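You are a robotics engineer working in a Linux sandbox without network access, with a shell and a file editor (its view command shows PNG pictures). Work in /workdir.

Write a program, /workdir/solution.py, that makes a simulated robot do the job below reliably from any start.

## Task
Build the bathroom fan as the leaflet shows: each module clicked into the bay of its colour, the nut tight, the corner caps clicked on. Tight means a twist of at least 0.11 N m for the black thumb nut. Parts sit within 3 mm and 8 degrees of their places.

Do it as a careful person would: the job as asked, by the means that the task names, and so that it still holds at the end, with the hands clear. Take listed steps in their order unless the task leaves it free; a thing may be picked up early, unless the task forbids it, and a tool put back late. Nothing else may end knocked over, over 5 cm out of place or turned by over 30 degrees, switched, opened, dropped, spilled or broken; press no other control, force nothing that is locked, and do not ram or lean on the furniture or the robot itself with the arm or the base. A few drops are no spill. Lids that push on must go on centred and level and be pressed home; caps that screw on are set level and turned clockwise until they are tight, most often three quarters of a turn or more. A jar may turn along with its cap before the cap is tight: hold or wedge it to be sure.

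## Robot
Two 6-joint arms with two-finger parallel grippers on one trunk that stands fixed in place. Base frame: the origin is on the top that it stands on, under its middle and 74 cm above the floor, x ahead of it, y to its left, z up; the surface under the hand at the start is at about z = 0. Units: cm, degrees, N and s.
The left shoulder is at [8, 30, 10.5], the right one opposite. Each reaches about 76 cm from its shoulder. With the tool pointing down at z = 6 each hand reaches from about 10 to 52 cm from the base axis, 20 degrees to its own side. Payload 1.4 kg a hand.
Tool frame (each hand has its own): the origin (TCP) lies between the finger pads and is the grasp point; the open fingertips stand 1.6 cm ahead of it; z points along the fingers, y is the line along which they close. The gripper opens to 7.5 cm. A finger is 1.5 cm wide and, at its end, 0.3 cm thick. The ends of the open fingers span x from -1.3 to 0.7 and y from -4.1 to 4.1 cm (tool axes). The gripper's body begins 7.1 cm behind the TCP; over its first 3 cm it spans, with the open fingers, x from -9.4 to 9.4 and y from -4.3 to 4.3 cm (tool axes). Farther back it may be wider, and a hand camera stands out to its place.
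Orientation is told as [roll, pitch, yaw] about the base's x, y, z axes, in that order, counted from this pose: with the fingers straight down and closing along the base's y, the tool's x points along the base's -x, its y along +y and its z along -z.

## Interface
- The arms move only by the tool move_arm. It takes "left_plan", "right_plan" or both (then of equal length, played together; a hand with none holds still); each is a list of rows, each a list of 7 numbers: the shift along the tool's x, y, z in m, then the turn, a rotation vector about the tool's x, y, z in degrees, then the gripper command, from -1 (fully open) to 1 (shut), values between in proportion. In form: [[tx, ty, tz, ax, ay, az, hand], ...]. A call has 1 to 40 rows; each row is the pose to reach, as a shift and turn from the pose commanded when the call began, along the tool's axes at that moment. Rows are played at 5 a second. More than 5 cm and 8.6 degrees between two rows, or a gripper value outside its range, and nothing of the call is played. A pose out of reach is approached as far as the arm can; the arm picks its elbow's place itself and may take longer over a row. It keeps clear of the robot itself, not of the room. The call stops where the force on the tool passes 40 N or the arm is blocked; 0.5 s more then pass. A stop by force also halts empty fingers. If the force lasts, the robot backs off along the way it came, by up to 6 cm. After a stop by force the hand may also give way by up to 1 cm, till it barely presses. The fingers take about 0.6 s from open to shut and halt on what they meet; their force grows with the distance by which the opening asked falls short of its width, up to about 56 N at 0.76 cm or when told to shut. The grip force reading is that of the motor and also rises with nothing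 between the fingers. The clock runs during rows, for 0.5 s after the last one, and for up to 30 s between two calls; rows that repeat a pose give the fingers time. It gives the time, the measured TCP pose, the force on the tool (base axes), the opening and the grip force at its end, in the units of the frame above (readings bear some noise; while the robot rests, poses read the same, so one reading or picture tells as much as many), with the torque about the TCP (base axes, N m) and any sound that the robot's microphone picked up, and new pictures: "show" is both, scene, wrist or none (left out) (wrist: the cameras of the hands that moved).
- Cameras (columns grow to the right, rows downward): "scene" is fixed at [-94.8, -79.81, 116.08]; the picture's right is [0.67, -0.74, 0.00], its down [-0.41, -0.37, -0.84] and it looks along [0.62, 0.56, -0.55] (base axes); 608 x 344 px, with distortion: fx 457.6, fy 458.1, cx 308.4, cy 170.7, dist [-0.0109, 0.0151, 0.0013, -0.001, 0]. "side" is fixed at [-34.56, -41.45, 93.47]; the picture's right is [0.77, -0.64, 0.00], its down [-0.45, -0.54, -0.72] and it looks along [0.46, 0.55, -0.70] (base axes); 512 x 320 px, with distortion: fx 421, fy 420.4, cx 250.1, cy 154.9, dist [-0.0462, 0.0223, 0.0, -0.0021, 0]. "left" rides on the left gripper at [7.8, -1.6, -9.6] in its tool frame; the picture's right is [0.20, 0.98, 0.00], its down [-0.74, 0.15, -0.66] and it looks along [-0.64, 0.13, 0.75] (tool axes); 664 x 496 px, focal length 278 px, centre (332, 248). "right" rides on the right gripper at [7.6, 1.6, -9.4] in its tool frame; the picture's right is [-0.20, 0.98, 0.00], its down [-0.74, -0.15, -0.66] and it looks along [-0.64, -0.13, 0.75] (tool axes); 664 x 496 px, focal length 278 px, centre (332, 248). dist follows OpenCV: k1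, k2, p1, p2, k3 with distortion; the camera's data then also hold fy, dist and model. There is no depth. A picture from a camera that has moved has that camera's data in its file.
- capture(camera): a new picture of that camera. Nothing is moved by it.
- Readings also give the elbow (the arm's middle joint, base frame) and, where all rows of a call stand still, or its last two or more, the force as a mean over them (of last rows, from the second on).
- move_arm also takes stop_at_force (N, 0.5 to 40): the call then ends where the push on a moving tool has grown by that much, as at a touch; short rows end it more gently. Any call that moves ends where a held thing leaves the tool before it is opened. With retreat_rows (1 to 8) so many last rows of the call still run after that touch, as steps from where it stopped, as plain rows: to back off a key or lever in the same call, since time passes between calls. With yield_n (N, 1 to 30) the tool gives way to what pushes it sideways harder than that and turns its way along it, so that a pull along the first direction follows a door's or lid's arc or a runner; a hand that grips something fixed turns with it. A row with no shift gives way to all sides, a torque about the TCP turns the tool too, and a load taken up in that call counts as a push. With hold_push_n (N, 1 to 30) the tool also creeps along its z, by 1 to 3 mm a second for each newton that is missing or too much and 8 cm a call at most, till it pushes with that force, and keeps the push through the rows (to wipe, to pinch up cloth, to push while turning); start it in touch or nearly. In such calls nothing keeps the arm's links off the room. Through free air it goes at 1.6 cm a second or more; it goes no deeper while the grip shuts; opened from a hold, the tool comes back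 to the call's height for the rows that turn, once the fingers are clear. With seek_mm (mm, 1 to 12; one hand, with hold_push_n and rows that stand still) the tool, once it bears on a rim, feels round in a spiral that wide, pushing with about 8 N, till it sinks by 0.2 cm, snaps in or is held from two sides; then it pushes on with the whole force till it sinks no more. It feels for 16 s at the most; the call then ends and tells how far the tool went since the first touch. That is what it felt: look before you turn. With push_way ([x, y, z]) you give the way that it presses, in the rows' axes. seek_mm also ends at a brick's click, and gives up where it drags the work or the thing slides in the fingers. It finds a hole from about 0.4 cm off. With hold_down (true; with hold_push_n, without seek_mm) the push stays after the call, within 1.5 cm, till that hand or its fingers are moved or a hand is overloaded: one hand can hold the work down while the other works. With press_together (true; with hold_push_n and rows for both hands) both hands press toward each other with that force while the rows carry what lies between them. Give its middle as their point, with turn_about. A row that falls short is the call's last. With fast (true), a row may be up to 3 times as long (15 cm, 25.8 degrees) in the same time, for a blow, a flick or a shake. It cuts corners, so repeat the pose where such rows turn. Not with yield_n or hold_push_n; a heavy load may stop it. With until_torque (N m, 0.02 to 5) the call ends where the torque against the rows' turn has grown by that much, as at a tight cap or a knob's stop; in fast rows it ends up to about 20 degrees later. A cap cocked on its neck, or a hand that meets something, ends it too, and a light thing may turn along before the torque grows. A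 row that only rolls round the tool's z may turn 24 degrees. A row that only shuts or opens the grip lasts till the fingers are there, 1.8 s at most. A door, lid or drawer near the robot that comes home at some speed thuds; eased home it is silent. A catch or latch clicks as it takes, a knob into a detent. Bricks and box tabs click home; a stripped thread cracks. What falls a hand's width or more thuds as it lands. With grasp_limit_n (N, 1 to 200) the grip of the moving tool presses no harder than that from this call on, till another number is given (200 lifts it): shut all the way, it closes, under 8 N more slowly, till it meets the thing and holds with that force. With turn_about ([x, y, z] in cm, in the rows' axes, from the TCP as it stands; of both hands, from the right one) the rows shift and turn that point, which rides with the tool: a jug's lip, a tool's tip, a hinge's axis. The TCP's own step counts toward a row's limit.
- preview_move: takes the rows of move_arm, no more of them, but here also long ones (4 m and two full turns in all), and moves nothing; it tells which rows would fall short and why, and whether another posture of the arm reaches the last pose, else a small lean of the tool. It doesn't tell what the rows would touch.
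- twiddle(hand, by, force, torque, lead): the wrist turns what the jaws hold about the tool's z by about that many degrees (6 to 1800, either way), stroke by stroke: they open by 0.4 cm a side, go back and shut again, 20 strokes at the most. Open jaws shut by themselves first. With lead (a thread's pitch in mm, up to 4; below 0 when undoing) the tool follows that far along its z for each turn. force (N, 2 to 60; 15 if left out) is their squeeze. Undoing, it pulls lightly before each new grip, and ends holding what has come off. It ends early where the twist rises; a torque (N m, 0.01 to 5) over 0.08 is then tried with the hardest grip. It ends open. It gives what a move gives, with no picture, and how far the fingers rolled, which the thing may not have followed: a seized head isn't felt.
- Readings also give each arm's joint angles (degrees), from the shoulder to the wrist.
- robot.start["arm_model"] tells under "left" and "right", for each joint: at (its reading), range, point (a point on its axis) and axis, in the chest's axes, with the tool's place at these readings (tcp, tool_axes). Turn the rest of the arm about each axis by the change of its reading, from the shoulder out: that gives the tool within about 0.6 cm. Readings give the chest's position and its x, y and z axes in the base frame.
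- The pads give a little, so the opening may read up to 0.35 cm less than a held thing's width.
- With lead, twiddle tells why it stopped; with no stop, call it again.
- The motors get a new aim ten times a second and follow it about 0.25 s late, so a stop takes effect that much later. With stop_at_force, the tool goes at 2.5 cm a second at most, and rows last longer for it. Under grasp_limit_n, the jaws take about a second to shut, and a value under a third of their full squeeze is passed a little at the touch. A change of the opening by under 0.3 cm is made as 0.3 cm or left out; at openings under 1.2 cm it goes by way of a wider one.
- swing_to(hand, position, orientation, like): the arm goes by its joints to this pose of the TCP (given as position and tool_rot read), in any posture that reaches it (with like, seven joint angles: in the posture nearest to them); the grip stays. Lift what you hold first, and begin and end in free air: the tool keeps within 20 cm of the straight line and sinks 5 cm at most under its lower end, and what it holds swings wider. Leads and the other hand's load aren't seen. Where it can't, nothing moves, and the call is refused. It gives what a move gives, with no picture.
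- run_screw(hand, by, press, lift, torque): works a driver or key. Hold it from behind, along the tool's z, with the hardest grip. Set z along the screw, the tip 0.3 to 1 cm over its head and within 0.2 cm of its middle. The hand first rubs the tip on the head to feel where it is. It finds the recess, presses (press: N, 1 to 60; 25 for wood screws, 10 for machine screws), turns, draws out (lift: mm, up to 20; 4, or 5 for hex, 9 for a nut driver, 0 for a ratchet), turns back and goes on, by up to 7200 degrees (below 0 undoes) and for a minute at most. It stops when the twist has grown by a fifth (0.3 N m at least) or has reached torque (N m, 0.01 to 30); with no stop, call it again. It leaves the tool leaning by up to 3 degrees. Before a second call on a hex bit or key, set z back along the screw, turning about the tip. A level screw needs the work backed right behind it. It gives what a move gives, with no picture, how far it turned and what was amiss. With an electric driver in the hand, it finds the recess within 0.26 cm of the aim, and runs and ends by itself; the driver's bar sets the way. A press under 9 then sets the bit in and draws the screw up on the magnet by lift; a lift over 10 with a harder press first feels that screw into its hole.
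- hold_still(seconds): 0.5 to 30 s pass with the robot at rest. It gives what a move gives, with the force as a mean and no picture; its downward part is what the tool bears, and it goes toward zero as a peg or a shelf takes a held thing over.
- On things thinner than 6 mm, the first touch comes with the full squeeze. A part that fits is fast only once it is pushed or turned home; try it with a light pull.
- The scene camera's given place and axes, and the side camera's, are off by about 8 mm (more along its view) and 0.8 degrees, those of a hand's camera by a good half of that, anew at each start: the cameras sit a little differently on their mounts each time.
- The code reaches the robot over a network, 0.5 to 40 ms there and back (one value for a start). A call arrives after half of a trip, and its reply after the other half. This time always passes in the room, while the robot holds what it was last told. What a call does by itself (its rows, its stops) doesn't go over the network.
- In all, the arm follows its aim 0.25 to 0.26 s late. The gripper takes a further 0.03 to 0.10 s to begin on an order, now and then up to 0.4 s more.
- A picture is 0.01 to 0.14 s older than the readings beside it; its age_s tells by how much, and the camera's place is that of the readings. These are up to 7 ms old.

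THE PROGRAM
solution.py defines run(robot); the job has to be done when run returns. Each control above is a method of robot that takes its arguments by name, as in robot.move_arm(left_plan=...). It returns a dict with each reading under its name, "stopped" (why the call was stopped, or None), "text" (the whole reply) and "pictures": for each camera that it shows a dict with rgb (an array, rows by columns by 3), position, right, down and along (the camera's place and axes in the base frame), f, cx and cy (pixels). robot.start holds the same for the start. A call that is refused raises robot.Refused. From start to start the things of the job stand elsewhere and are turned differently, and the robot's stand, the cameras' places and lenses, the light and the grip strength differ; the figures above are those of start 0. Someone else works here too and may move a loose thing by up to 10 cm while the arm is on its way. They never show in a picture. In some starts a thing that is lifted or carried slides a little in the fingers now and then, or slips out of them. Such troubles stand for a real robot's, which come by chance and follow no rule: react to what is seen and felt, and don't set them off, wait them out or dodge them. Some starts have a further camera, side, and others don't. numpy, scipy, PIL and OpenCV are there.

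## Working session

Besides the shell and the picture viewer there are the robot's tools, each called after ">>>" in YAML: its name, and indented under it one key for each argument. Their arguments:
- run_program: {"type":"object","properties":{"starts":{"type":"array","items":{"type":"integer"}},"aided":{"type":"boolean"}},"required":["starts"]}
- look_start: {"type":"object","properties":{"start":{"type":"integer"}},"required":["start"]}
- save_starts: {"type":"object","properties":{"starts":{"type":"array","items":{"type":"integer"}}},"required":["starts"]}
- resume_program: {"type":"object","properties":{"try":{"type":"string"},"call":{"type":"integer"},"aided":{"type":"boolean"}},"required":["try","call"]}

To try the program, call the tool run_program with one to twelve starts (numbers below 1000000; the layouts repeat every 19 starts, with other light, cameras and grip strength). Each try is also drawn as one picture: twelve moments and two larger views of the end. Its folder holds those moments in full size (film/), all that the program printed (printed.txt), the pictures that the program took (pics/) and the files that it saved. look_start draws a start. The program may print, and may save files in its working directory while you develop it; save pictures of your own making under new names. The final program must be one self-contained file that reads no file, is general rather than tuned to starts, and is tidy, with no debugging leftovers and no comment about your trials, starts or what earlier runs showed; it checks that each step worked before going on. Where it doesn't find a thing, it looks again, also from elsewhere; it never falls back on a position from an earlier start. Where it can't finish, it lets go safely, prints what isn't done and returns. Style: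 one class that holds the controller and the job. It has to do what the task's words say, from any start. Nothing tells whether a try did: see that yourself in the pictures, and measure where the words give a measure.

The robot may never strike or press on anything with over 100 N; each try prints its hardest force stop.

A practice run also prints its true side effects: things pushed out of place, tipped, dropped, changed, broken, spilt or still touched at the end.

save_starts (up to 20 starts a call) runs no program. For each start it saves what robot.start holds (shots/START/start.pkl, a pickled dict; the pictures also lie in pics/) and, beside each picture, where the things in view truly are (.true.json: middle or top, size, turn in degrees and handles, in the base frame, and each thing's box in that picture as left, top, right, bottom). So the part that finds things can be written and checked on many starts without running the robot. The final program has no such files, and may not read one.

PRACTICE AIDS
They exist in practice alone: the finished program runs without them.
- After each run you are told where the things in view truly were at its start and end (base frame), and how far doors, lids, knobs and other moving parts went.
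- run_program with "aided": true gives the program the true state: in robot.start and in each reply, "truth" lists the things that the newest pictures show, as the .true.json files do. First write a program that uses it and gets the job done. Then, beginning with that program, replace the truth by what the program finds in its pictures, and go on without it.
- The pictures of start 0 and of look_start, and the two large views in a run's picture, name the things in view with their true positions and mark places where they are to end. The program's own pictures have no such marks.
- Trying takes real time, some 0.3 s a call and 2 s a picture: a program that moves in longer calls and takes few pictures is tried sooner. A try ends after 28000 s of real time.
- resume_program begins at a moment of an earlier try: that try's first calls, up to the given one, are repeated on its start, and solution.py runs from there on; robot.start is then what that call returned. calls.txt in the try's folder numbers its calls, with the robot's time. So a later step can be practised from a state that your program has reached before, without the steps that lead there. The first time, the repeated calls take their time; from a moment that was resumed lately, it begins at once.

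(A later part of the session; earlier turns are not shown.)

```bash
cd /workdir; cat src/c_see.py
```

```text
    # ------------------------------------------------------------------ fitting shapes to pictures

    def view_of(self, arm, reply):
        """A hand camera's picture with the readings that go with it."""
        picture = reply["pictures"][arm.name]
        rgb = np.asarray(picture["rgb"], np.float32)
        return self.placed(Record(arm=arm, posture=arm.posture, width=arm.width, load=arm.load, f=picture["f"],
                                  centre=np.array([picture["cx"], picture["cy"]]) - 0.5, rgb=rgb, image=self.vivid(rgb)))

    @staticmethod
    def vivid(rgb):
        """The picture with its shadows lifted and its colours made stronger, so that faint edges show."""
        lifted = 255 * (rgb / 255) ** 0.7
        return 2 * lifted - lifted.mean(2, keepdims=True)

    def placed(self, view):
        view.tool = self.tool(view.arm, view.posture)
        view.camera = view.tool @ self.true_mount(view.arm)
        return view

    def fixed_view(self, picture):
        """A picture of a fixed camera, freed of its distortion."""
        centre = np.array([picture["cx"], picture["cy"]]) - 0.5
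        lens = np.array([[picture["f"], 0, centre[0]], [0, picture.get("fy", picture["f"]), centre[1]], [0, 0, 1]])
        rgb = cv2.undistort(np.asarray(picture["rgb"], np.float32), lens, np.array(picture.get("dist", [0.0] * 5)))
        return Record(arm=None, camera=self.stated_camera(picture), f=picture["f"], centre=centre, rgb=rgb)

    @staticmethod
    def pixels(view, points):
        inside = (points - view.camera[:3, 3]) @ view.camera[:3, :3]
        return view.f * inside[..., :2] / np.maximum(inside[..., 2:], 0.01) + view.centre

    @staticmethod
    def sample(image, pixels):
        flat = pixels.reshape(-1, 2).astype(np.float32)
        rows = np.resize(flat, (-(-len(flat) // 1000), 1000, 2))
        values = cv2.remap(image, rows, None, cv2.INTER_LINEAR, borderMode=cv2.BORDER_REPLICATE)
        return values.reshape((-1,) + image.shape[2:])[:len(flat)].reshape(pixels.shape[:-1] + image.shape[2:])

    @staticmethod
    def in_frame(view, pixels, margin=3):
        return ((pixels > margin) & (pixels < np.array(view.rgb.shape[1::-1]) - 1 - margin)).all(-1)

    @staticmethod
    def drum_edges(eye, radius, top, rims, sign=0):
        """The edges of an upright cylinder; its far rim, near rim and foot, if given, have radii of their own."""
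        facing, across = np.arctan2(eye[1], eye[0]), np.arccos(min(radius / np.hypot(*eye[:2]), 0.9))
        edges = [arc([0, 0, top], rims[0], 24, sign, facing + np.pi, np.pi - across),
                 arc([0, 0, top], rims[1], 12, 0, facing, across)]
        edges += [arc([0, 0, 0], foot, 14, sign, facing, 0.9 * across) for foot in rims[2:]]
        for side in (1, -1) if across > 0.7 else ():
            x, y = radius * np.cos(facing + side * across), radius * np.sin(facing + side * across)
            edges.append(line([x, y, top - 1.3], [x, y, top], 4, side * sign))
        return edges

    @staticmethod
    def box_edges(eye, centre, half, top, sign=0, chamfer=0.0):
        """The outline of a box."""
        edges = []
        upper, lower = list(sides(centre, half, top)), list(sides(centre, half - chamfer, 0))
        facing = [(eye - start) @ outward > 0 for start, _, outward in upper]
        for k in range(4):
            start, end, _ = lower[k] if facing[k] else upper[k]
            edges.append(line(start, end, int(4 * np.linalg.norm(end - start)) + 2, sign))
            if facing[k] != facing[k - 1]:
                edges.append(line(lower[k][0], upper[k][0], 4, sign if facing[k - 1] else -sign, 0.25))
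        return edges

    @staticmethod
    def past_drum(eye, points, radius, top):
        """Which points beside an upright cylinder the eye sees past it."""
        way = points + (eye - points) * np.linspace(0, 1, 12)[:, None, None] * (top - points[:, 2:]) / (eye[2] - points[:, 2:])
        return (np.hypot(way[..., 0], way[..., 1]) > radius).all(0)

    def motor_edges(self, eye):
        facing, across = np.arctan2(eye[1], eye[0]), np.arccos(min(2.06 / np.hypot(*eye[:2]), 0.9))
        edges = self.drum_edges(eye, 2.08, 3.55, (1.99, 2.02, 2.06))
        edges += [arc([0, 0, z], 2.07, 16, 0, facing, 0.85 * across) for z in COPPER_BAND]
        for side in (1, -1):
            lug = np.vstack(self.box_edges(eye, np.array([side * LUG.middle, 0]), LUG.half, LUG.top, 1))
            edges.append(lug[self.past_drum(eye, lug[:, :3], 2.0, 3.6)])
        return edges

    def housing_edges(self, eye):
        edges = [line(start, end, 26, -1, 0.2) for start, end, _ in sides(0, 8, PLATE)]
        fitted = [part.kind for part in self.parts if part.fitted]
        for name, centre in BAYS.items():
            half = np.array(KINDS[name].half)
            for (start, end, outward), (outer_start, outer_end, _) in zip(sides(centre, half + 0.035, BAY_WALL),
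                                                                          sides(centre, half + 0.224, BAY_WALL)):
                towards = (eye - start) @ outward
                if towards < -0.5:
                    edges.append(line(outer_start, outer_end, 5, -1))
                if name not in fitted and towards > 0.5:
                    edges.append(line(start, end, 8, 1, 0.2))
                elif name not in fitted:
                    edges.append(line(start - [0, 0, 0.47], end - [0, 0, 0.47], 4, 1, 0.35))
        facing = np.arctan2(eye[1], eye[0])
        edges.append(arc([0, 0, PLATE], 4.6, 30, 1, facing, 1.4))
        if "motor" not in fitted:
            deep = np.vstack([arc([0, 0, 1.13], 4.6, 24, 1, facing + np.pi, 1.2)]
                             + [arc([0, 0, CUP_RIM], radius, 16, sign, middle, 1.25)
                                for radius, sign in ((2.44, -1), (2.11, 1)) for middle in (np.pi / 2, -np.pi / 2)])
            at_rim = eye + (deep[:, :3] - eye) * (eye[2] - PLATE) / (eye[2] - deep[:, 2:3])
            edges.append(deep[np.hypot(at_rim[:, 0], at_rim[:, 1]) < 4.45])
        return edges

    @staticmethod
    def grille_edges(eye):
        edges = [line(start, end, 20, -1, 0.1) for start, end, outward in sides(0, 8, GRILLE_FACE)
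                 if (eye - start) @ outward < 0]
        edges += [line(start, end, 10, 0, 0.1) for start, end, outward in sides(0, 8, GRILLE_FACE)
                  if (eye - start) @ outward >= 0]
        for half, sign in ((5.15, 1), (4.65, -1), (4.2, 1), (3.75, -1), (3.3, 1), (2.85, -1)):
            for start, end, outward in sides(0, half, GRILLE_FACE):
                if sign * (eye - start) @ outward > 0:
                    middle = (start + end) / 2
                    edges += [line(start, middle, 5, sign, 0.2), line(middle, end, 5, sign, 0.2)]
        return edges

    def edges(self, kind, eye):
        """Samples on the edges that a thing shows to an eye placed so in the thing's own frame."""
        if kind == "housing":
            return np.vstack(self.housing_edges(eye))
        if kind == "grille":
            return np.vstack(self.grille_edges(eye))
        if kind == "motor":
            return np.vstack(self.motor_edges(eye))
        if kind == "impeller":
            near = np.arctan2(eye[1], eye[0])
            return np.vstack(self.drum_edges(eye, 1.62, 2.4, (1.6, 1.6))
                             + [arc([0, 0, 2.4], 0.465, 7, 1, near, 1.4), arc([0, 0, 2.4], 0.37, 7, 1, near + np.pi, 1.4)])
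        if kind == "nut":
            return np.vstack(self.drum_edges(eye, 1.1, 1.4, (1.07, 1.065, 1.01), 1))
        if kind == "cap":
            return np.vstack(self.drum_edges(eye, 0.775, 1.4, (0.758, 0.773, 0.73)))
        return np.vstack(self.box_edges(eye, 0, np.array(KINDS[kind].half) - 0.025, KINDS[kind].top, int(kind == "black"), 0.03))

    def turned_to_lugs(self, view, pose):
        """The motor's pose, turned so that its lugs lie where the view is darkest."""
        yaws = np.arange(0, 360, 2.0)
        face = np.stack(grid([2.2, 2.4], [-0.1, 0.1], [0.3, 0.7, 1.1]), 1)
        points = carried(turn("z", yaws), face).reshape(-1, 3)
        seen = self.past_drum(np.linalg.solve(pose, view.camera[:, 3])[:3], points, 2.1, 3.6)
        points = carried(pose, points)
        seen &= self.unhidden(view.camera[:3, 3], points, [hull_planes(carried(view.tool, corners))
                                                           for corners in self.hand_solids(view.width)])
        shade = np.log(self.sample(view.rgb, self.pixels(view, points)).max(1) + 8)
        darkness = np.where(seen, np.median(shade[seen]) - shade - 0.3, 0).reshape(2, len(yaws) // 2, -1).sum((0, 2))
        return pose @ turn("z", yaws[np.argmax(darkness)])

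    @staticmethod
    def hand_solids(width):
        """The hand as convex bodies in the tool's frame."""
        (tip, knee, shoulder), back = FINGER_FRONT, FINGER_BACK
        pieces = [[tip, knee, back[0], back[1], back[0] + [0, 0.2, 0], back[1] + [0, 0.5, 0]],
                  [knee, shoulder, back[1], back[3], back[1] + [0, 0.5, 0], back[3] + [0, 2.2, 0],
                   [0.7, 2.5, -7.0], [-5.5, 2.5, -7.0]]]
        solids = [np.stack(grid([-7.8, 0.9], [-4.9, 4.9], [-11.0, -6.1]), 1)]
        for piece, side in itertools.product(pieces, (1, -1)):
            corners = np.vstack([piece, np.multiply(piece, [1, 0, 1])])
            solids.append((corners + [0, width / 2, 0]) * [1, side, 1])
        return solids

    def screens(self, view, subject):
        """The planes of the convex bodies that may hide a thing in a view."""
        solids = [carried(view.tool, corners) for corners in self.hand_solids(view.width)]
        for thing in self.parts + [self.housing]:
            held = view.load is not None and view.load.part is thing
            pose = view.tool @ view.load.pose if held else thing.pose
            if pose is None or thing is subject or (view.load is not None and view.load.part is subject):
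                continue
            if thing is self.housing and subject.fitted:
                continue
            if thing.fitted or held or thing is self.housing or thing.kind in ("motor", "grille"):
                solids += [carried(pose, block_corners(block)) for block in BLOCKS[thing.kind]]
        return [hull_planes(corners) for corners in solids]

    @staticmethod
    def unhidden(eye, points, screens, margin=0.06):
        """Which points the eye sees past all the bodies."""
        seen, rays = np.ones(len(points), bool), points - eye
        for planes in screens:
            rate = rays @ planes[:, :3].T
            when = (margin - planes[:, :3] @ eye - planes[:, 3]) / np.where(np.abs(rate) < 1e-9, 1e-9, rate)
            enters = np.where(rate < 0, when, -np.inf).max(1)
            leaves = np.where(rate >= 0, when, np.inf).min(1)
            seen &= ~((enters < leaves) & (enters < 1) & (leaves > 0))
        return seen

    def visible_edges(self, view, thing, pose, screens):
        """The edge samples that the view shows, and their share of all."""
        edges = self.edges(thing.kind, np.linalg.solve(pose, view.camera[:, 3])[:3])
        if view.load is not None and view.load.part is thing:
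            edges = np.vstack([edges, view.load.lettering])
        points = carried(pose, edges[:, :3])
        seen = self.in_frame(view, self.pixels(view, points)) & self.unhidden(view.camera[:3, 3], points, screens)
        return edges[seen], seen.mean()

    def projected(self, view, edges, pose):
        """The samples' places in the picture and their normals there."""
        pixels = self.pixels(view, carried(pose, edges[:, :3]))
        along = self.pixels(view, carried(pose, edges[:, :3] + 0.01 * edges[:, 3:6])) - pixels
        along /= np.linalg.norm(along, axis=-1, keepdims=True) + 1e-12
        return pixels, along[..., ::-1] * [-1, 1]

    @staticmethod
    def pixel_slopes(view, edges, pose, normals):
        """How far each sample moves along its normal for a twist of the pose."""
        points = carried(pose, edges[:, :3])
        inside = (points - view.camera[:3, 3]) @ view.camera[:3, :3]
        slope = np.c_[normals, -(normals * inside[:, :2]).sum(1) / inside[:, 2]] * view.f / inside[:, 2:]
        slope = slope @ view.camera[:3, :3].T
        return np.c_[slope, np.radians(np.cross(points - pose[:3, 3], slope))]

    @staticmethod
    def edge_maps(image, slack):
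        """The strength of edges within so many pixels: rising in 16 directions, then either way in 8."""
        smooth = cv2.GaussianBlur(image, (0, 0), 0.9)
        dx, dy = (cv2.Sobel(smooth, -1, k, 1 - k, ksize=1) for k in (1, 0))
        slopes = [dx * float(np.cos(angle)) + dy * float(np.sin(angle)) for angle in np.arange(8) * np.pi / 8]
        sizes = np.sqrt([cv2.transform(slope * slope, np.ones((1, 3))) for slope in slopes])
        strength = np.maximum(sizes - np.roll(sizes, 4, 0), 0)
        strength /= strength + 20
        rising = np.array([cv2.transform(slope, np.ones((1, 3))) >= 0 for slope in slopes])
        disc = cv2.getStructuringElement(cv2.MORPH_ELLIPSE, (2 * slack + 1,) * 2)
        return np.array([cv2.blur(cv2.dilate(layer, disc), (slack | 1, slack | 1))
                         for layer in (*(strength * rising), *(strength * ~rising), *strength)])

    def best_match(self, view, edges, poses, slack):
        """The one of many poses at which the edges lie best on the picture's."""
        pixels, normals = self.projected(view, edges, poses)
        pixels = np.clip(pixels.round().astype(int), 0, np.array(view.rgb.shape[1::-1]) - 1)
        low, high = np.maximum(pixels.min((0, 1)) - 4, 0), pixels.max((0, 1)) + 5
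        maps = self.edge_maps(view.image[low[1]:high[1], low[0]:high[0]], slack)
        way = np.round(np.arctan2(normals[..., 1], normals[..., 0]) * 8 / np.pi).astype(int) + 8 * (edges[:, 6] < 0)
        layer = np.where(edges[:, 6] == 0, 16 + way % 8, way % 16)
        return poses[np.argmax(maps[layer, pixels[..., 1] - low[1], pixels[..., 0] - low[0]].mean(1))]

    def search(self, view, edges, pose, doubt):
        """Looks for the edges, from coarse to fine, in all directions in which the pose is in doubt."""
        edges = edges[::1 + len(edges) // 120]
        slopes, root = self.pixel_slopes(view, edges, pose, self.projected(view, edges, pose)[1]), np.linalg.cholesky(doubt)
        _, sizes, axes = np.linalg.svd(slopes @ root / len(edges) ** 0.5, full_matrices=False)
        reach = 2.8 * sizes
        while reach.max() > 1.6:
            step = next(step for step in 1.2 ** np.arange(1, 40) if np.prod(2 * (reach / step).round() + 1) < 6000)
            counts = (reach / step).round()
            offsets = np.stack(grid(*[np.arange(-count, count + 1) for count in counts]), 1) * step / (sizes + 1e-9)
            twists = offsets[np.linalg.norm(offsets, axis=1) < 4.2] @ axes @ root.T
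            poses = shift(*(pose[:3, 3] + twists[:, :3]).T)
            poses[:, :3, :3] = Rotation.from_rotvec(twists[:, 3:], degrees=True).as_matrix() @ pose[:3, :3]
            pose, reach = self.best_match(view, edges, poses, int(0.75 * step)), np.minimum(reach, 1.1 * step)
        return pose

    def edge_offsets(self, view, pixels, normals, signs, reach):
        """How far along its normal each sample finds an edge, and that edge's contrast."""
        steps = np.arange(-reach - 1.25, reach + 1.3, 0.5)
        spots = pixels[:, None] + normals[:, None] * steps[:, None]
        along = (normals[:, ::-1] * [1, -1])[:, None]
        profile = sum(self.sample(view.image, spots + k * along) for k in (-1, -0.33, 0.33, 1)) / 4
        change, steps = profile[:, 3:] - profile[:, :-3], (steps[3:] + steps[:-3]) / 2
        contrast = np.linalg.norm(change, axis=2) * (change.sum(2) * signs[:, None] >= 0)
        before, here, after = contrast[:, :-2], contrast[:, 1:-1], contrast[:, 2:]
        peaks = here * (here >= before) * (here > after)
        pick = np.arange(len(pixels)), np.argmax(peaks * np.exp(-0.5 * (steps[1:-1] / reach) ** 2), 1)
        bend = np.minimum(before[pick] - 2 * here[pick] + after[pick], -1e-6)
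        return steps[1:-1][pick[1]] + 0.25 * np.clip((before[pick] - after[pick]) / bend, -2, 2), peaks[pick]

    def refine(self, view, edges, pose, expected, doubt, reaches, swell=0.025):
        """Fits a pose to the picture's edges.

        "doubt" is the covariance of its twist from the expected one; the outline may look larger or smaller by "swell".
        """
        prior, radial = block_diag(np.linalg.inv(doubt), 1), edges[:, :3] - edges[:, :3].mean(0)
        radial *= swell / np.linalg.norm(radial, axis=1).mean()
        for reach in reaches:
            pixels, normals = self.projected(view, edges, pose)
            offsets, contrast = self.edge_offsets(view, pixels, normals, edges[:, 6], reach)
            jacobian, step = self.pixel_slopes(view, edges, pose, normals), np.zeros(7)
            jacobian = np.c_[jacobian, (jacobian[:, :3] @ pose[:3, :3] * radial).sum(1)]
            for scale in (reach, reach / 2, reach / 3):
                weight = np.clip((contrast - 5) / 25, 0, 1) / (1 + ((offsets - jacobian @ step) / scale) ** 2) ** 2
                known = 4 * (jacobian.T * weight) @ jacobian + prior
                step = np.linalg.solve(known, 4 * jacobian.T @ (weight * offsets) + prior[:, :6] @ twist_between(pose, expected))
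            pose = twisted(pose, step[:6])
        agree = (np.abs(offsets - jacobian @ step) < 0.8) & (contrast > 9)
        return Record(pose=pose, information=np.linalg.inv(np.linalg.inv(known)[:6, :6]) - prior[:6, :6],
                      quality=agree.mean(), count=agree.sum(), view=view)

    def match(self, view, thing, expected, doubt):
        """The best fit of a thing's shape near its expected pose; None if too little of it is in view."""
        screens, pose = self.screens(view, thing), expected
        for reaches in (None, (3, 2), (1.5, 1.5)):
            edges, share = self.visible_edges(view, thing, pose, screens)
            if len(edges) < 14:
                return None
            if reaches is None:
                pose = self.search(view, edges, pose, doubt)
            else:
                fit = self.refine(view, edges, pose, expected, doubt, reaches)
                pose, fit.share = fit.pose, share
        return fit

    # ------------------------------------------------------------------ calibration

    def sensitivity(self, view, point):
        """How a point seen in a view moves with the unknowns of its arm, and its doubt from the joints' play."""
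        joints = self.jacobian(view.arm, view.posture, point)
        slide, axes = np.eye(6, 3), view.tool[:3, :3]
        full = np.zeros((6, len(self.estimate)))
        full[:, view.arm.unknowns] = np.hstack([
            slide, hinge_twists(np.eye(3)[:2], view.arm.base[:3, 3], point), joints,
            joints[:, 1:4] * self.levers(view.posture), slide @ axes, hinge_twists(axes.T, view.camera[:3, 3], point)])
        return full, (joints * JOINT_PLAY ** 2) @ joints.T + np.diag([0.02] * 3 + [0.05] * 3) ** 2

    def doubt_about(self, view, thing, pose):
        """The covariance of the twist by which a view shows a standing thing off its true pose."""
        slope, play = self.sensitivity(view, pose[:3, 3])
        if thing is self.housing:
            slope[[0, 1, 5], [0, 1, 2]] = -1
        return slope @ self.covariance @ slope.T + play

    def calibrate(self, fit=None, thing=None):
        """Adds a sighting, and fits the housing's place and the arms' errors to all sightings."""
        if fit is not None:
            noise = np.linalg.inv(fit.information + np.diag([1e-2] * 3 + [1e-3] * 3))
            self.sightings.append(Record(view=Record(arm=fit.view.arm, posture=fit.view.posture), thing=thing,
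                                         relative=np.linalg.solve(fit.view.camera, fit.pose), noise=noise))
        prior = np.diag(np.r_[[1e-3] * 3, ARM_DOUBT ** -2, ARM_DOUBT ** -2])
        for _ in range(3 if len(self.sightings) < 8 else 1):
            information, pull = prior.copy(), -prior @ np.r_[0, 0, 0, self.estimate[3:]]
            for arm in self.arms:
                mount = slice(arm.unknowns.stop - 6, arm.unknowns.stop)
                for found, weight in arm.fingers:
                    information[mount, mount] += weight / len(arm.fingers) ** 0.5
                    pull[mount] += weight @ (found - self.estimate[mount]) / len(arm.fingers) ** 0.5
                at_home = self.placed(Record(arm=arm, posture=arm.home))
                slope = self.sensitivity(at_home, at_home.tool[:3, 3])[0][:3]
                slope[:, mount] = 0
                information += slope.T @ slope / HOME_DOUBT ** 2
                pull += slope.T @ (self.chain(arm.base, arm.home)[-1] - at_home.tool)[:3, 3] / HOME_DOUBT ** 2
            for sighting in self.sightings:
                pose = self.placed(sighting.view).camera @ sighting.relative
                slope, play = self.sensitivity(sighting.view, pose[:3, 3])
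                if sighting.thing is self.housing:
                    slope[[0, 1, 5], [0, 1, 2]] = -1
                    error, rows = twist_between(pose, self.housing.pose), list(range(6))
                else:
                    error = twist_between(pose, shift(z=-pose[2, 3]) @ upright(pose))
                    rows = [2, 3, 4] if sighting.thing.kind == "grille" else [2]
                weight = np.linalg.inv((sighting.noise + play)[np.ix_(rows, rows)])
                if sighting is not self.sightings[-1]:
                    weight /= 1 + error[rows] @ weight @ error[rows] / (4 * len(rows))
                information += slope[rows].T @ weight @ slope[rows]
                pull += slope[rows].T @ weight @ error[rows]
            self.covariance = np.linalg.inv(information)
            self.estimate = self.estimate + self.covariance @ pull
            if self.housing.pose is not None:
                self.housing.pose = shift(*self.estimate[:2]) @ turn("z", self.estimate[2])
        for part in self.parts:
            if part.fitted:
                part.pose = self.housing.pose @ part.seat

    def measure_fingers(self, view):
        """Finds how the camera sits on the hand from the outline of the wide open fingers."""
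        if len(view.arm.fingers) > 2:
            return
        edges = []
        for side in (1, -1):
            front, back = ((points + [0, FULL_OPENING / 2, 0]) * [1, side, 1] for points in (FINGER_FRONT, FINGER_BACK))
            edges += [line(front[0], front[1], 14, -side, 0.1), line(front[1], front[2], 14, -side, 0.1),
                      line(back[0], front[0] - [0, 0.25 * side, 0], 4, -side, 0.25), line(back[1], back[0], 8, -side)]
        edges = np.vstack(edges)
        arm = view.arm
        in_tool = Record(**{**vars(view), "camera": arm.mount})
        at_camera, doubt = shift(*arm.mount[:3, 3]), np.diag(ARM_DOUBT[14:] ** 2)
        edges[:, :3] -= arm.mount[:3, 3]
        fit = self.refine(in_tool, edges, self.search(in_tool, edges, at_camera, 2 * doubt), at_camera, doubt, (3, 2, 1.5), 0)
        if fit.quality > 0.6:
            weight = np.linalg.inv(np.linalg.inv(fit.information + 1e-3 * np.eye(6)) + np.diag([.03] * 3 + [.3] * 3) ** 2)
            arm.fingers.append((-twist_between(at_camera, fit.pose), weight))
            self.calibrate()
            self.placed(view)

    def sight_housing(self, view):
        """Looks for the housing in a view, learns from it, and tells whether it is seen."""
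        if any(sighting.thing is self.housing for sighting in self.sightings):
            guesses = [(self.housing.pose, 2 * self.doubt_about(view, self.housing, self.housing.pose))]
        else:
            guesses = [(pose, np.diag([0.8, 0.8, 1.5, 2.5, 2.5, 3.0]) ** 2) for score, pose in self.spot_bays(view) if score > 1.3]
        for pose, doubt in guesses:
            fit = self.match(view, self.housing, pose, doubt)
            if fit and fit.quality > 0.65 and fit.count > (60 if self.sightings else 130):
                if not self.sightings:
                    self.housing.pose = shift(*fit.pose[:2, 3]) @ turn("z", heading(fit.pose))
                    self.estimate[:3] = *fit.pose[:2, 3], heading(fit.pose)
                self.calibrate(fit, self.housing)
                return True
        return False
```

```bash
cd /workdir; sed -n 1,270p src/f_job.py
```

```text
    # ------------------------------------------------------------------ choosing grasps

    @staticmethod
    def grasps(kind):
        """The tool's poses in a part's own frame from which it can be gripped, their tilts and its widths."""
        shape = KINDS[kind]
        yaw, tilt = grid(np.arange(0, 360, 15 if shape.radius else 90), np.arange(-30, 41, 5))
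        height = shape.nip + 0.55 * np.cos(np.radians(tilt)) + 0.65 * np.abs(np.sin(np.radians(tilt)))
        poses = shift(z=height) @ turn("z", yaw) @ turn("y", -tilt) @ FINGERS_DOWN @ shift(z=-1.0)
        return poses, tilt, 2 * shape.radius + 2 * np.abs(poses[:, :2, 1]) @ shape.half

    def awkwardness(self, arm, poses, width, heights, part):
        """What it costs to work at these poses and so far above them; infinite where it can't be done."""
        postures = self.posture_for(arm, poses)
        leeway = np.min([self.leeway(arm, self.posture_for(arm, shift(z=z) @ poses)) for z in (0, *heights)], 0)
        cost = np.full(len(poses), np.inf)
        for opening in np.unique(width):
            ok = (leeway > 2.5) & (width == opening)
            if ok.any():
                room = self.clearance(arm, postures[ok], opening, [part])
                own = np.minimum(room.own, self.elbow_room(arm, self.posture_for(arm, shift(z=max(heights)) @ poses[ok]), opening))
                cost[ok] = (np.maximum(9 - leeway[ok], 0) * 0.6 + np.abs(postures[ok, 5]) / 90
                            + np.maximum(0.5 - room.fingers, 0) * 12 + np.maximum(1.5 - room.body, 0) * 5
                            + np.maximum(1.3 - own, 0) * 10 + np.clip(2 - room.wary, 0, 12) * 0.7
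                            + np.maximum(np.array([[0.4], [0.7]]) - [room.body, own], 0).sum(0) * 20
                            + np.where(np.min([room.fingers, room.body, own], 0) < -0.2, np.inf, 0))
        return cost

    def holds(self, arm, part):
        """The ways in which an arm can pick a part up, the best first."""
        grasps, tilts, widths = self.grasps(part.kind)
        poses = part.pose @ grasps
        costs = self.awkwardness(arm, poses, widths + 1.4, [1.5], part) + np.abs(tilts) / 6 + 0.5 * (widths - widths.min())
        sight_lines = part.pose[:3, 3] + ((poses @ arm.mount)[:, None, :3, 3] - part.pose[:3, 3]) * np.linspace(0.1, 0.9, 9)[:, None]
        costs += 3 * (self.block_distance(self.obstacles([part]), sight_lines).min(1) < 0)
        if part.kind == "motor":
            costs += 2 * grasps[:, 0, 1] ** 2
        for pose in part.tried:
            costs += 3 * ((poses[:, :3, :3] * pose[:3, :3]).sum((1, 2)) > 2.9)
        return [Record(arm=arm, grasp=grasps[k], width=widths[k], opening=widths[k] + 1.6, goal=None, step=None, cost=costs[k])
                for k in np.argsort(costs) if np.isfinite(costs[k])]

    def carries(self, holds, part):
        """The ways in which these holds of one arm let it put a part in, the best first."""
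        shape, ways = KINDS[part.kind], []
        grasps, widths = np.array([hold.grasp for hold in holds]), np.array([hold.width for hold in holds])
        for seat in self.housing.pose @ part.seat @ turn("z", np.arange(shape.folds) * 360 / shape.folds) if holds else []:
            costs = self.awkwardness(holds[0].arm, seat @ grasps, widths + 0.8, [shape.entry - shape.seat + 0.6], part)
            ways += [Record(**dict(vars(hold), goal=seat, cost=hold.cost + cost)) for hold, cost in zip(holds, costs) if np.isfinite(cost)]
        return sorted(ways, key=lambda way: way.cost)

    @staticmethod
    def on_tip(poses):
        """The tool turned as in these poses, with the lowest corner of the shut fingers at the origin."""
        turned = shift(*np.moveaxis(-poses[..., :3, 3], -1, 0)) @ poses
        return turned @ shift(np.clip(8 * poses[..., 2, 0], -0.5, 0.5), 0, -1.55)

    def way_out(self, part):
        """The shift along the table that takes a cramped part to where it is gripped best; None if there is none."""
        steps = arc([0, 0, 0], 1.0, 24)[:, None, :3] * np.arange(0, 10.1, 0.5)[:, None]
        outline = carried(part.pose, block_corners(BLOCKS[part.kind][0]))[::2] + [0, 0, 0.1]
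        room = self.block_distance(self.obstacles([part]), steps[..., None, :] + outline).min(2)
        free = np.cumprod((room > min(0.8, room[0, 0] - 0.1)) & (self.on_chart(self.margins[0], steps + part.pose[:3, 3]) > -3), 1) > 0
        best, place = Record(cost=np.inf, step=None), part.pose
        for step in steps[:, 8::4][free[:, 8::4]]:
            part.pose = shift(*step) @ place
            cost = min((way.cost for way in self.holds(self.fitters(part)[0], part)), default=np.inf) + np.linalg.norm(step) / 4
            best = min(best, Record(cost=cost, step=step), key=lambda option: option.cost)
        part.pose = place
        return best.step

    def drags(self, part):
        """The ways in which the shut fingers, pressed on a low part's top, can draw it out of a cramped place."""
        step, ways = self.way_out(part) if KINDS[part.kind].top < 3 else None, []
        if step is None:
            return ways
        yaw, tilt, lean = grid(np.arange(0, 360, 10), np.arange(-40, 51, 5), span(30, 5))
        poses = (shift(*part.pose[:3, 3] - 0.3 * step / np.linalg.norm(step) + [0, 0, KINDS[part.kind].top])
                 @ self.on_tip(turn("z", yaw) @ turn("x", lean) @ turn("y", -tilt) @ FINGERS_DOWN))
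        for arm in self.arms:
            costs = np.hypot(tilt, lean) / 12
            for share in (0, 0.25, 0.5, 1):
                ok = np.isfinite(costs)
                costs[ok] += self.awkwardness(arm, shift(*share * step) @ poses[ok], np.zeros(ok.sum()), [1.5], part) / (1 + 3 * share)
            ways += [Record(arm=arm, grasp=np.linalg.solve(part.pose, poses[k]), opening=0, step=step, cost=costs[k])
                     for k in np.argsort(costs)[:20] if np.isfinite(costs[k])]
        return ways

    def fitters(self, part):
        """The arms that reach a part's seat, the handier one first."""
        seat = (self.housing.pose @ part.seat)[:3, 3]
        return [arm for k, arm in enumerate(self.arms_near(seat)) if k == 0 or np.linalg.norm(seat[:2] - arm.base[:2, 3]) < 54]

    def ways(self, part):
        """The ways to put a part in, to put it aside to a better place or to drag it there, the best first."""
        def in_order(ways):
            return sorted(ways, key=lambda way: way.cost + 3 * (way.arm is not self.worker))

        ways = []
        for arm in self.arms:
            holds = self.holds(arm, part)
            if any(arm is fitter for fitter in self.fitters(part)):
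                ways += self.carries(holds, part)[:8]
            ways += [Record(**dict(vars(hold), cost=hold.cost + 10 + 10 * part.moves)) for hold in holds[:5]]
        yield from in_order(way for way in ways if way.cost < 22)
        yield from in_order(self.drags(part))
        yield from in_order(way for way in ways if way.cost >= 22)

    def above(self, arm, pose, height):
        """The pose raised by so much, and tilted forward if the arm can't get there otherwise."""
        raised = shift(z=height) @ pose
        sideways = turn("z", self.bearing(arm, pose[:3, 3]))[:3, 1]
        for tilt in range(0, 60, 2):
            result = twisted(raised, np.r_[0, 0, 0, -tilt * sideways])
            if self.leeway(arm, self.posture_for(arm, result)) > 2.5:
                return result
        raise self.Setback("a pose is out of reach")

    # ------------------------------------------------------------------ picking up

    def sight_load(self, view, doubt):
        """Fits the held part's shape; "doubt" tells along and about the tool's axes how far it may have moved."""
        axes = np.kron(np.eye(2), view.tool[:3, :3]) * doubt
        return self.match(view, view.load.part, view.tool @ view.load.pose, axes @ axes.T) or Record(quality=0, count=0)

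    def read_lettering(self, view):
        """Edge samples on the held part's lettering, which tell it from any background."""
        shape, pose = KINDS[view.load.part.kind], view.tool @ view.load.pose
        points = np.stack(grid(*[span(max(half - 0.2, 0), 0.06) for half in shape.half], [shape.top]), 1)
        points = points[self.unhidden(view.camera[:3, 3], carried(pose, points), self.screens(view, view.load.part), 0.2)]
        if len(points) < 2:
            return view.load.lettering
        shade = self.sample(view.image, self.pixels(view, carried(pose, points + 0.04 * np.r_[np.eye(2, 3), -np.eye(2, 3)][:, None]))).sum(2)
        angle = np.arctan2(shade[0] - shade[2], shade[3] - shade[1])
        edges = np.c_[points, np.cos(angle), np.sin(angle), 0 * angle, 1 + 0 * angle]
        offsets, contrast = self.edge_offsets(view, *self.projected(view, edges, pose), edges[:, 6], 1.5)
        edges = edges[(np.abs(offsets) < 0.3) & (contrast > max(0.5 * contrast.max(), 25))]
        return edges[::1 + len(edges) // 50]

    def follow_part(self, arm, reply, part, slack):
        """Measures the part anew in a reply's picture, and tells whether it is seen there."""
        fit = self.sight_part(self.view_of(arm, reply), part, slack)
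        if fit:
            self.place_part(part, fit)
        return fit is not None

    def approach(self, part, way):
        """Brings the hand over a part and measures the part from there; gives False if the arm can't get there."""
        arm, place, pose = way.arm, part.pose, part.pose @ way.grasp
        self.engage(arm)
        if abs(arm.width - way.opening) > 0.3:
            self.set_opening(arm, way.opening)
        hover = self.above(arm, pose, self.headroom(part))
        reply = self.travel(arm, self.posture_for(arm, hover), then=[self.posture_for(arm, pose)], look=True)
        if reply is None:
            return False
        if not any(self.follow_part(arm, reply, part, slack + self.vagueness(arm)) for slack in (0.4, 1.2)):
            self.lose(part, part.pose)
            part.tried.append(pose)
            raise self.Setback(f"the {part.kind} part isn't where it was")
        if np.linalg.norm((part.pose - place)[:2, 3]) > 1.5:
            raise self.Setback(f"the {part.kind} part has moved")
        part.tried.append(pose)
        self.glide(arm, self.above(arm, part.pose @ way.grasp, 2.5))
        return True

    def pick(self, part, way):
        """Picks up the part that the hand hovers over."""
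        arm = way.arm
        self.glide(arm, shift(z=1.2) @ part.pose @ way.grasp)
        for _ in range(3):
            self.follow_part(arm, self.glide(arm, part.pose @ way.grasp, rocks=8, look=True), part, 0.3)
            miss = np.linalg.solve(part.pose @ way.grasp, self.tool(arm))[:3, 3]
            if (np.abs(miss) < [0.15, 0.25, 0.15]).all():
                break
        held = np.linalg.solve(self.tool(arm), part.pose)
        held[:3, 3] -= [0, (held @ [0, 0, KINDS[part.kind].nip + 0.5, 1])[1], 0]
        self.grip(arm, Record(part=part, pose=held, width=way.width - 0.1, lettering=np.zeros((0, 7))))
        view = self.watch_load(arm, self.glide(arm, self.above(arm, self.tool(arm), 3.0), look=True),
                               [0.06, 0.08, 0.06, 0.7, 0.7, 2.5])
        arm.load.lettering = self.read_lettering(view)

    def grip(self, arm, load):
        """Shuts the fingers on a part, and opens them again if they meet anything else."""
        self.set_opening(arm, 0)
        if abs(arm.width - load.width) > 0.3:
            self.set_opening(arm, max(arm.width, load.width) + 1.4)
            self.lose(load.part, load.part.pose)
            raise self.Setback(f"the fingers didn't get hold of the {load.part.kind} part")
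        arm.load, load.part.pose = load, None

    def watch_load(self, arm, reply, doubt=(0.03, 0.01, 0.03, 0.1, 0.3, 0.4)):
        """Makes sure that the part is in the fingers, follows it if it has slid there, and gives the view."""
        load, view = arm.load, self.view_of(arm, reply)
        if abs(arm.width - load.width) > 0.35:
            raise self.Setback(f"the {load.part.kind} part isn't held as it should be")
        pitch = 3.0 if load.part.kind in ("motor", "grille") or len(load.lettering) else 0.8
        spin = 6.0 if KINDS[load.part.kind].radius else 1.0
        near, far = self.sight_load(view, doubt), self.sight_load(view, [0.25, 0.06, 0.3, 0.8, pitch, spin])
        fit = far if far.quality > 0.7 and far.count > 1.45 * near.count else near
        if fit.quality > 0.55:
            load.pose = np.linalg.solve(view.tool, fit.pose)
        return view

    def carry(self, arm, goal, height):
        """Brings the held part to so far above a pose; gives False if the arm can't get there."""
        at_goal = goal @ np.linalg.inv(arm.load.pose)
        reply = self.travel(arm, self.posture_for(arm, self.above(arm, at_goal, height)), look=True)
        if reply is not None:
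            self.watch_load(arm, reply)
        return reply is not None

    def release(self, arm):
        """Opens the fingers while they still bear lightly on the held part, and lifts the hand off it."""
        load, part = arm.load, arm.load.part
        self.push(arm, self.tool(arm), 2, rocks=0)
        part.pose, arm.load = self.housing.pose @ part.seat if part.fitted else self.tool(arm) @ load.pose, None
        self.set_opening(arm, load.width + 1.0)
        self.glide(arm, self.above(arm, self.tool(arm), self.headroom(part)))

    def free_spots(self, part, arms):
        """Places on the table with room for a part, those that these arms reach best first."""
        points = np.dstack([CHART, 0 * self.table])[::3, ::3].reshape(-1, 3)
        size = np.hypot(*np.vstack([block_corners(block) for block in BLOCKS[part.kind]])[:, :2].T).max()
        room = np.minimum(self.on_chart(self.margins[0], points), self.block_distance(self.obstacles([part]), points)) - size
        cost = np.maximum(6 - room, 0) * 2 + sum((np.linalg.norm(points - arm.base[:3, 3], axis=1) - 29) ** 2 / 20 for arm in arms)
        return [shift(*points[k]) for k in np.argsort(cost) if room[k] > 1.5]

    def put_aside(self, arm):
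        """Sets the held part down on a free spot from which it is easily fetched."""
        load = arm.load
        spots = self.free_spots(load.part, [arm, self.fitters(load.part)[0]])[:80:2]
        poses = (np.reshape(spots, (-1, 1, 4, 4)) @ turn("z", np.arange(0, 360, 20))).reshape(-1, 4, 4)
        costs = self.awkwardness(arm, poses @ np.linalg.inv(load.pose), np.full(len(poses), load.width + 1), [2.5], load.part)
        for k in np.argsort(costs + np.arange(len(poses)) / 100)[:30:3]:
            if np.isfinite(costs[k]) and self.carry(arm, poses[k], 2.5):
                self.glide(arm, shift(z=0.4) @ poses[k] @ np.linalg.inv(load.pose))
                self.bear(arm, poses[k], -0.1, 4)
                self.release(arm)
                load.part.moves += 1
                return
        raise self.Stuck(f"there is no room to set the {load.part.kind} part down")

    def drag(self, part, way):
        """Draws the part that the hand hovers over along the table."""
        arm = way.arm
        self.follow_part(arm, self.glide(arm, shift(z=1.2) @ part.pose @ way.grasp, rocks=8, look=True), part, 0.3)
        touch = part.pose @ way.grasp
        self.glide(arm, shift(z=0.4) @ touch, rocks=6)
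        self.push(arm, touch, 4)
        touch[2, 3] = self.tool(arm)[2, 3]
        for share in np.linspace(0, 1, 7)[1:]:
            self.push(arm, shift(*share * way.step) @ touch, 4, rocks=0)
        self.glide(arm, self.above(arm, self.tool(arm), 4.0))
        self.lose(part, shift(*way.step) @ part.pose)

    def fetch(self, part):
        """Picks a part up so that it can be put in, and gives the way; None if something else had to be done first."""
        for way in self.ways(part):
            if not way.arm.known:
                return self.learn_arm(way.arm)
            if self.approach(part, way):
                if way.step is not None:
                    return self.drag(part, way)
                self.pick(part, way)
                return self.put_aside(way.arm) if way.goal is None else way
        raise self.Stuck(f"no arm can get the {part.kind} part to its place")

    @staticmethod
    def headroom(part):
```

```bash
cd /workdir; sed -n 271,540p src/f_job.py
```

```text
        """How far the fingers have to rise from a part to be clear of it."""
        return max(4.0, max(block[-1] for block in BLOCKS[part.kind]) - KINDS[part.kind].nip + 0.6)

    # ------------------------------------------------------------------ putting in

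    def push(self, arm, pose, force, rocks=6, circle=0.0, swivel=0.0, stride=0.35):
        """Bears straight down with about that force on what stops the tool at that pose.

        Meanwhile the tool rocks for so many rows, goes round in widening circles and swivels.
        """
        posture = self.posture_for(arm, pose)
        if self.leeway(arm, posture) < -3:
            raise self.Setback("a pose is out of reach")
        point = (pose @ arm.load.pose)[:3, 3] if arm.load else pose[:3, 3] + 1.5 * pose[:3, 2]
        jacobian = self.jacobian(arm, posture, point)
        forces = force + min(force, FRICTION) * (STIFFNESS > 20)
        goal = posture + arm.trim - np.degrees(np.degrees(jacobian[2]) / 100 * forces / STIFFNESS)
        quiver, inverse = 0.6 * self.quiver(arm, posture, point), np.linalg.pinv(jacobian, rcond=1e-4)
        rows = [row + quiver * (-1) ** k * bool(rocks) for k, row in enumerate(self.in_rows(arm, [arm.command, goal], stride))]
        for k in range(rocks):
            radius, angle = circle * min(1, 0.3 + 1.2 * k / rocks), 2 * np.pi * k / 11
            twist = [radius * np.cos(angle), radius * np.sin(angle), 0, 0, 0, swivel * np.sin(k)]
            rows.append(goal + (quiver * (-1) ** k + inverse @ twist) * min(1, (rocks - k) / 6))
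        return self.play(arm, self.within_limits(arm, np.array(rows + [goal])))

    def bear(self, arm, goal, height, force, **motion):
        """Pushes the held part down on what stops it so high over its goal, and tells how high it is then."""
        if self.push(arm, goal @ shift(z=height) @ np.linalg.inv(arm.load.pose), force, **motion)["halted"]:
            raise self.Setback("the hand was stopped")
        return np.linalg.solve(goal, self.tool(arm) @ arm.load.pose)[2, 3]

    def aim(self, view, seat):
        """A seat's pose as this view shows it, judged by the housing or by the grille on it."""
        mark = next((part for part in self.parts if part.kind == "grille" and part.fitted), self.housing)
        doubt = self.doubt_about(view, self.housing, mark.pose) + np.diag([0.1, 0.1, 0.03, 0.2, 0.2, 0.6]) ** 2
        fit = self.match(view, mark, mark.pose, doubt)
        return (fit.pose if fit and fit.quality > 0.5 else mark.pose) @ np.linalg.solve(mark.seat, seat)

    def line_up(self, arm, seat, height):
        """Holds the part so high over its seat, and gives the seat's pose as it is seen from there."""
        target = self.housing.pose @ seat
        for attempt in range(5):
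            lift = height + (1.0 if attempt == 0 else 0)
            reply = self.glide(arm, target @ shift(z=lift) @ np.linalg.inv(arm.load.pose), rocks=10, look=True)
            target = self.aim(self.watch_load(arm, reply), seat)
            miss = np.linalg.solve(target, self.tool(arm) @ arm.load.pose)
            if attempt and np.hypot(*miss[:2, 3]) < 0.09:
                break
        return target

    def feel_rim(self, arm, target, rim):
        """Touches the rim beside an opening, and so learns what a picture can't tell: how far off the part hangs."""
        load, beside = arm.load, target @ shift(0.5, 0.5)
        self.glide(arm, beside @ shift(z=rim + 0.5) @ np.linalg.inv(load.pose), rocks=6)
        error = rim - 0.05 - self.bear(arm, beside, rim - 0.35, 2)
        ray = load.pose[:3, 3] - arm.mount[:3, 3]
        load.pose = shift(*ray * np.clip(error, -0.5, 0.5) / (ray @ load.pose[:3, 2])) @ load.pose
        self.glide(arm, shift(z=0.8) @ self.tool(arm))

    def work_in(self, arm, target):
        """Lowers the held part on its opening and stirs it till it sinks in; tells how high it is left."""
        shape = KINDS[arm.load.part.kind]
        rim = shape.entry - shape.seat
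        height = self.bear(arm, target, rim - 0.35, 2)
        for share in (0.5, 1.0):
            if height > rim - min(0.55, 0.6 * rim):
                height = self.bear(arm, target, rim - 0.2, 3.5, rocks=34, circle=share * shape.stir, swivel=(0.5 + share) * shape.swivel)
        last = rim - 0.3
        while last > height > 0.1:
            last, height = height - 0.1, self.bear(arm, target, max(height - 0.7, 0), 3.5, rocks=8, swivel=shape.swivel / 3)
        return height

    def press_top(self, arm, part):
        """Presses along the middle of a part with the lowest edge of the shut fingers till it clicks."""
        shape, left = KINDS[part.kind], part.left
        self.set_opening(arm, 0)
        for offset in np.outer([0, 0.3, -0.3], shape.half * (np.array(shape.half) == max(shape.half))):
            on_top = shift(*(left.place @ [*offset, shape.top + 0.1, 1])[:3]) @ self.on_tip(left.grasp)
            self.glide(arm, shift(z=1.0) @ on_top)
            self.glide(arm, shift(z=0.4) @ on_top, rocks=10)
            for force in (4, 12, 19, 25, 30):
                if not self.clicked:
                    self.push(arm, on_top, force)
            if self.clicked:
                break
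        self.glide(arm, self.above(arm, on_top, 3.0))

    def take_back(self, arm, part):
        """Grips a part again that was let go of at its seat."""
        self.set_opening(arm, part.left.load.width + 1.2)
        self.glide(arm, part.left.grasp, rocks=8)
        part.fitted = False
        self.grip(arm, part.left.load)

    def put_in(self, arm, part):
        """Takes the held part to its seat, works it in, presses it home and lets go of it."""
        shape, load = KINDS[part.kind], arm.load
        rim = shape.entry - shape.seat
        if not self.carry(arm, self.housing.pose @ part.seat, rim + 3):
            raise self.Setback("no clear way leads to the housing")
        if rim < 0.8:
            self.feel_rim(arm, self.housing.pose @ part.seat, rim)
        for x, y, yaw in carried(turn("z", 45 * (len(part.tried) - 1)), NUDGES) * shape.nudge:
            target = self.line_up(arm, part.seat @ shift(x, y) @ turn("z", yaw), rim + 0.35)
            height, grasp = self.work_in(arm, target), self.tool(arm)
            if height < 0.6 * rim:
                target[:2, 3] = (target + grasp @ load.pose)[:2, 3] / 2
                for force in (9, 14, 19, 24):
                    if shape.clicks and not self.clicked:
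                        self.push(arm, target @ np.linalg.inv(load.pose), force, rocks=8)
                height = height if shape.clicks else self.bear(arm, target, 0, 8)
            if self.clicked or height < min(0.4, 0.4 * rim):
                break
        else:
            raise self.Setback(f"the {part.kind} part doesn't go in")
        part.fitted, part.left = True, Record(place=target, grasp=grasp, load=load)
        self.release(arm)

    # ------------------------------------------------------------------ the nut

    def stroke(self, arm, nut):
        """The longest run of the tool's poses, clockwise, in which the arm can grip the nut and turn it."""
        poses, tilts, widths = self.grasps("nut")
        costs = self.awkwardness(arm, nut.pose @ shift(z=-0.3) @ poses, widths + 1.0, [0.6], nut)
        runs = []
        for tilt in np.unique(tilts):
            ring, fine = np.tile(poses[tilts == tilt], (2, 1, 1))[::-1], np.tile(costs[tilts == tilt] < 5, 2)[::-1]
            for first in range(len(ring) // 2):
                count = int(np.cumprod(fine[first:first + 14]).sum())
                runs.append((count - abs(tilt) / 4, ring[first:first + count]))
        return max(runs, key=lambda run: run[0] * (len(run[1]) > 2))[1]

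    def tighten(self, arm, nut):
        """Turns the nut down stroke by stroke, reading the twist every 10 degrees, till that has grown by enough."""
        stroke, twists = self.stroke(arm, nut), self.twists
        if len(stroke) < 3:
            raise self.Stuck("the hand has no room to turn the nut")
        width, needed = 2 * KINDS["nut"].radius, (KINDS["nut"].seat - NUT_HOME) / NUT_PITCH * 36
        if not self.travel(arm, self.posture_for(arm, self.above(arm, nut.pose @ stroke[0], 2.5))):
            raise self.Setback("no clear way leads to the nut")
        while len(twists) < 1.6 * needed:
            reply = self.glide(arm, nut.pose @ stroke[0], rocks=8, look=True)
            place = self.aim(self.view_of(arm, reply), nut.seat)
            self.glide(arm, place @ stroke[0], rocks=6)
            self.set_opening(arm, 0)
            if abs(arm.width - width + 0.1) > 0.35:
                raise self.Stuck("the nut is no longer on the shaft")
            for angle in np.arange(10, 15 * len(stroke) - 14, 10):
                nut.seat[2, 3] = max(nut.seat[2, 3] - NUT_PITCH / 36, NUT_HOME)
                reply = self.push(arm, place @ turn("z", -angle) @ stroke[0], 3, rocks=0, stride=2.0)
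                twists.append(reply[arm.name + "_ft_torque"][2])
                tight = len(twists) > 10 and np.mean(twists[-2:]) > np.median(twists) + NUT_TORQUE
                if tight:
                    break
            self.push(arm, self.tool(arm), 0, rocks=0)
            self.set_opening(arm, width + 1.0)
            nut.pose = self.housing.pose @ nut.seat
            if tight:
                self.glide(arm, self.above(arm, self.tool(arm), 4.0))
                if len(twists) < 0.8 * needed:
                    raise self.Setback("the nut binds before it is down")
                return
            back = [place @ turn("z", -step) @ stroke[0] for step in np.arange(angle, 0, -10)]
            self.play(arm, self.in_rows(arm, [arm.command, *self.posture_for(arm, np.array(back))]))
        raise self.Stuck("the nut doesn't get tight")

    # ------------------------------------------------------------------ the job

    def recover(self, arm):
        """Brings a hand up into free air, and puts aside what it still holds."""
        load = arm.load
        if load and (self.clicked or load.part.fitted):
            load.part.fitted = True
            self.release(arm)
        elif load and arm.width < load.width - 0.6:
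            self.lose(load.part, self.tool(arm))
            arm.load = None
        elif not load and arm.grip == 1 and arm.width > 0.5:
            self.set_opening(arm, arm.width + 1.0)
        if self.clearance(arm, arm.posture[None], arm.width, load=arm.load).all[0] < 2:
            self.glide(arm, self.above(arm, self.tool(arm), 4.0))
        if arm.load:
            load.width = arm.width
            self.put_aside(arm)
            self.lose(load.part, load.part.pose)

    def persist(self, step, *arguments):
        """Repeats a step till it tells that it has worked, and recovers from each setback on the way."""
        for attempt in range(12):
            try:
                if attempt:
                    self.recover(self.worker)
                if step(*arguments):
                    return
            except (self.Setback, self.robot.Refused) as setback:
                print("Setback:", setback)
        raise self.Stuck("there were too many setbacks")

    def get_bearings(self):
        """Charts the table, finds the housing and the parts, and learns the errors of the arm at work."""
        pictures, views = self.robot.start["pictures"], []
        fixed = [name for name in ("scene", "side") if name in pictures]
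        if not self.surveys:
            views = [self.fixed_view(pictures[name]) for name in fixed]
            for view in views + [self.view_of(arm, self.robot.start) for arm in self.arms]:
                self.chart(view)
            for arm in self.arms:
                self.realign(arm, self.robot.start)
        for arm in self.arms:
            self.tuck(arm)
        for name in fixed:
            views.append(self.fixed_view(self.robot.capture(camera=name)["pictures"][name]))
            self.chart(views[-1])
        self.find_housing(views)
        self.learn_arm(self.worker)
        self.locate(self.parts, 40)
        return True

    def fit(self, part):
        """Finds a part, fetches it and makes it fast; gives False if something else had to be done first."""
        if not part.fitted:
            self.clicked = False
            self.insist_on(part)
            way = self.fetch(part)
            if way is None:
                return False
            part.seat = upright(np.linalg.solve(self.housing.pose, way.goal))
            self.put_in(way.arm, part)
        if part.kind == "nut":
            self.tighten(self.worker, part)
        if KINDS[part.kind].clicks and not self.clicked:
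            self.press_top(self.worker, part)
            if not self.clicked:
                self.take_back(self.worker, part)
                raise self.Setback(f"the {part.kind} part doesn't click")
        return True

    def set_down(self, arm):
        """Lowers what a hand holds on whatever lies under it, and lets go of it."""
        for _ in range(40 if arm.load else 0):
            height = self.tool(arm)[2, 3]
            self.push(arm, shift(z=-0.8) @ self.tool(arm), 0, rocks=0)
            if self.tool(arm)[2, 3] > height - 0.3:
                return self.release(arm)

    def build(self):
        """Does the job as far as it can be done, leaves the hands empty and clear, and reports."""
        steps = list(self.parts)
        try:
            self.persist(self.get_bearings)
            while steps:
                self.persist(self.fit, steps[0])
                del steps[0]
        except self.Stuck as trouble:
            print("Stopped:", trouble)
        for step in (self.recover, self.set_down, self.tuck):
            try:
                step(self.worker)
            except (self.Stuck, self.Setback, self.robot.Refused) as trouble:
                print("While withdrawing:", trouble)
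        print("Not done: " + ", ".join(part.kind for part in steps) if steps else "The fan is built.")
```

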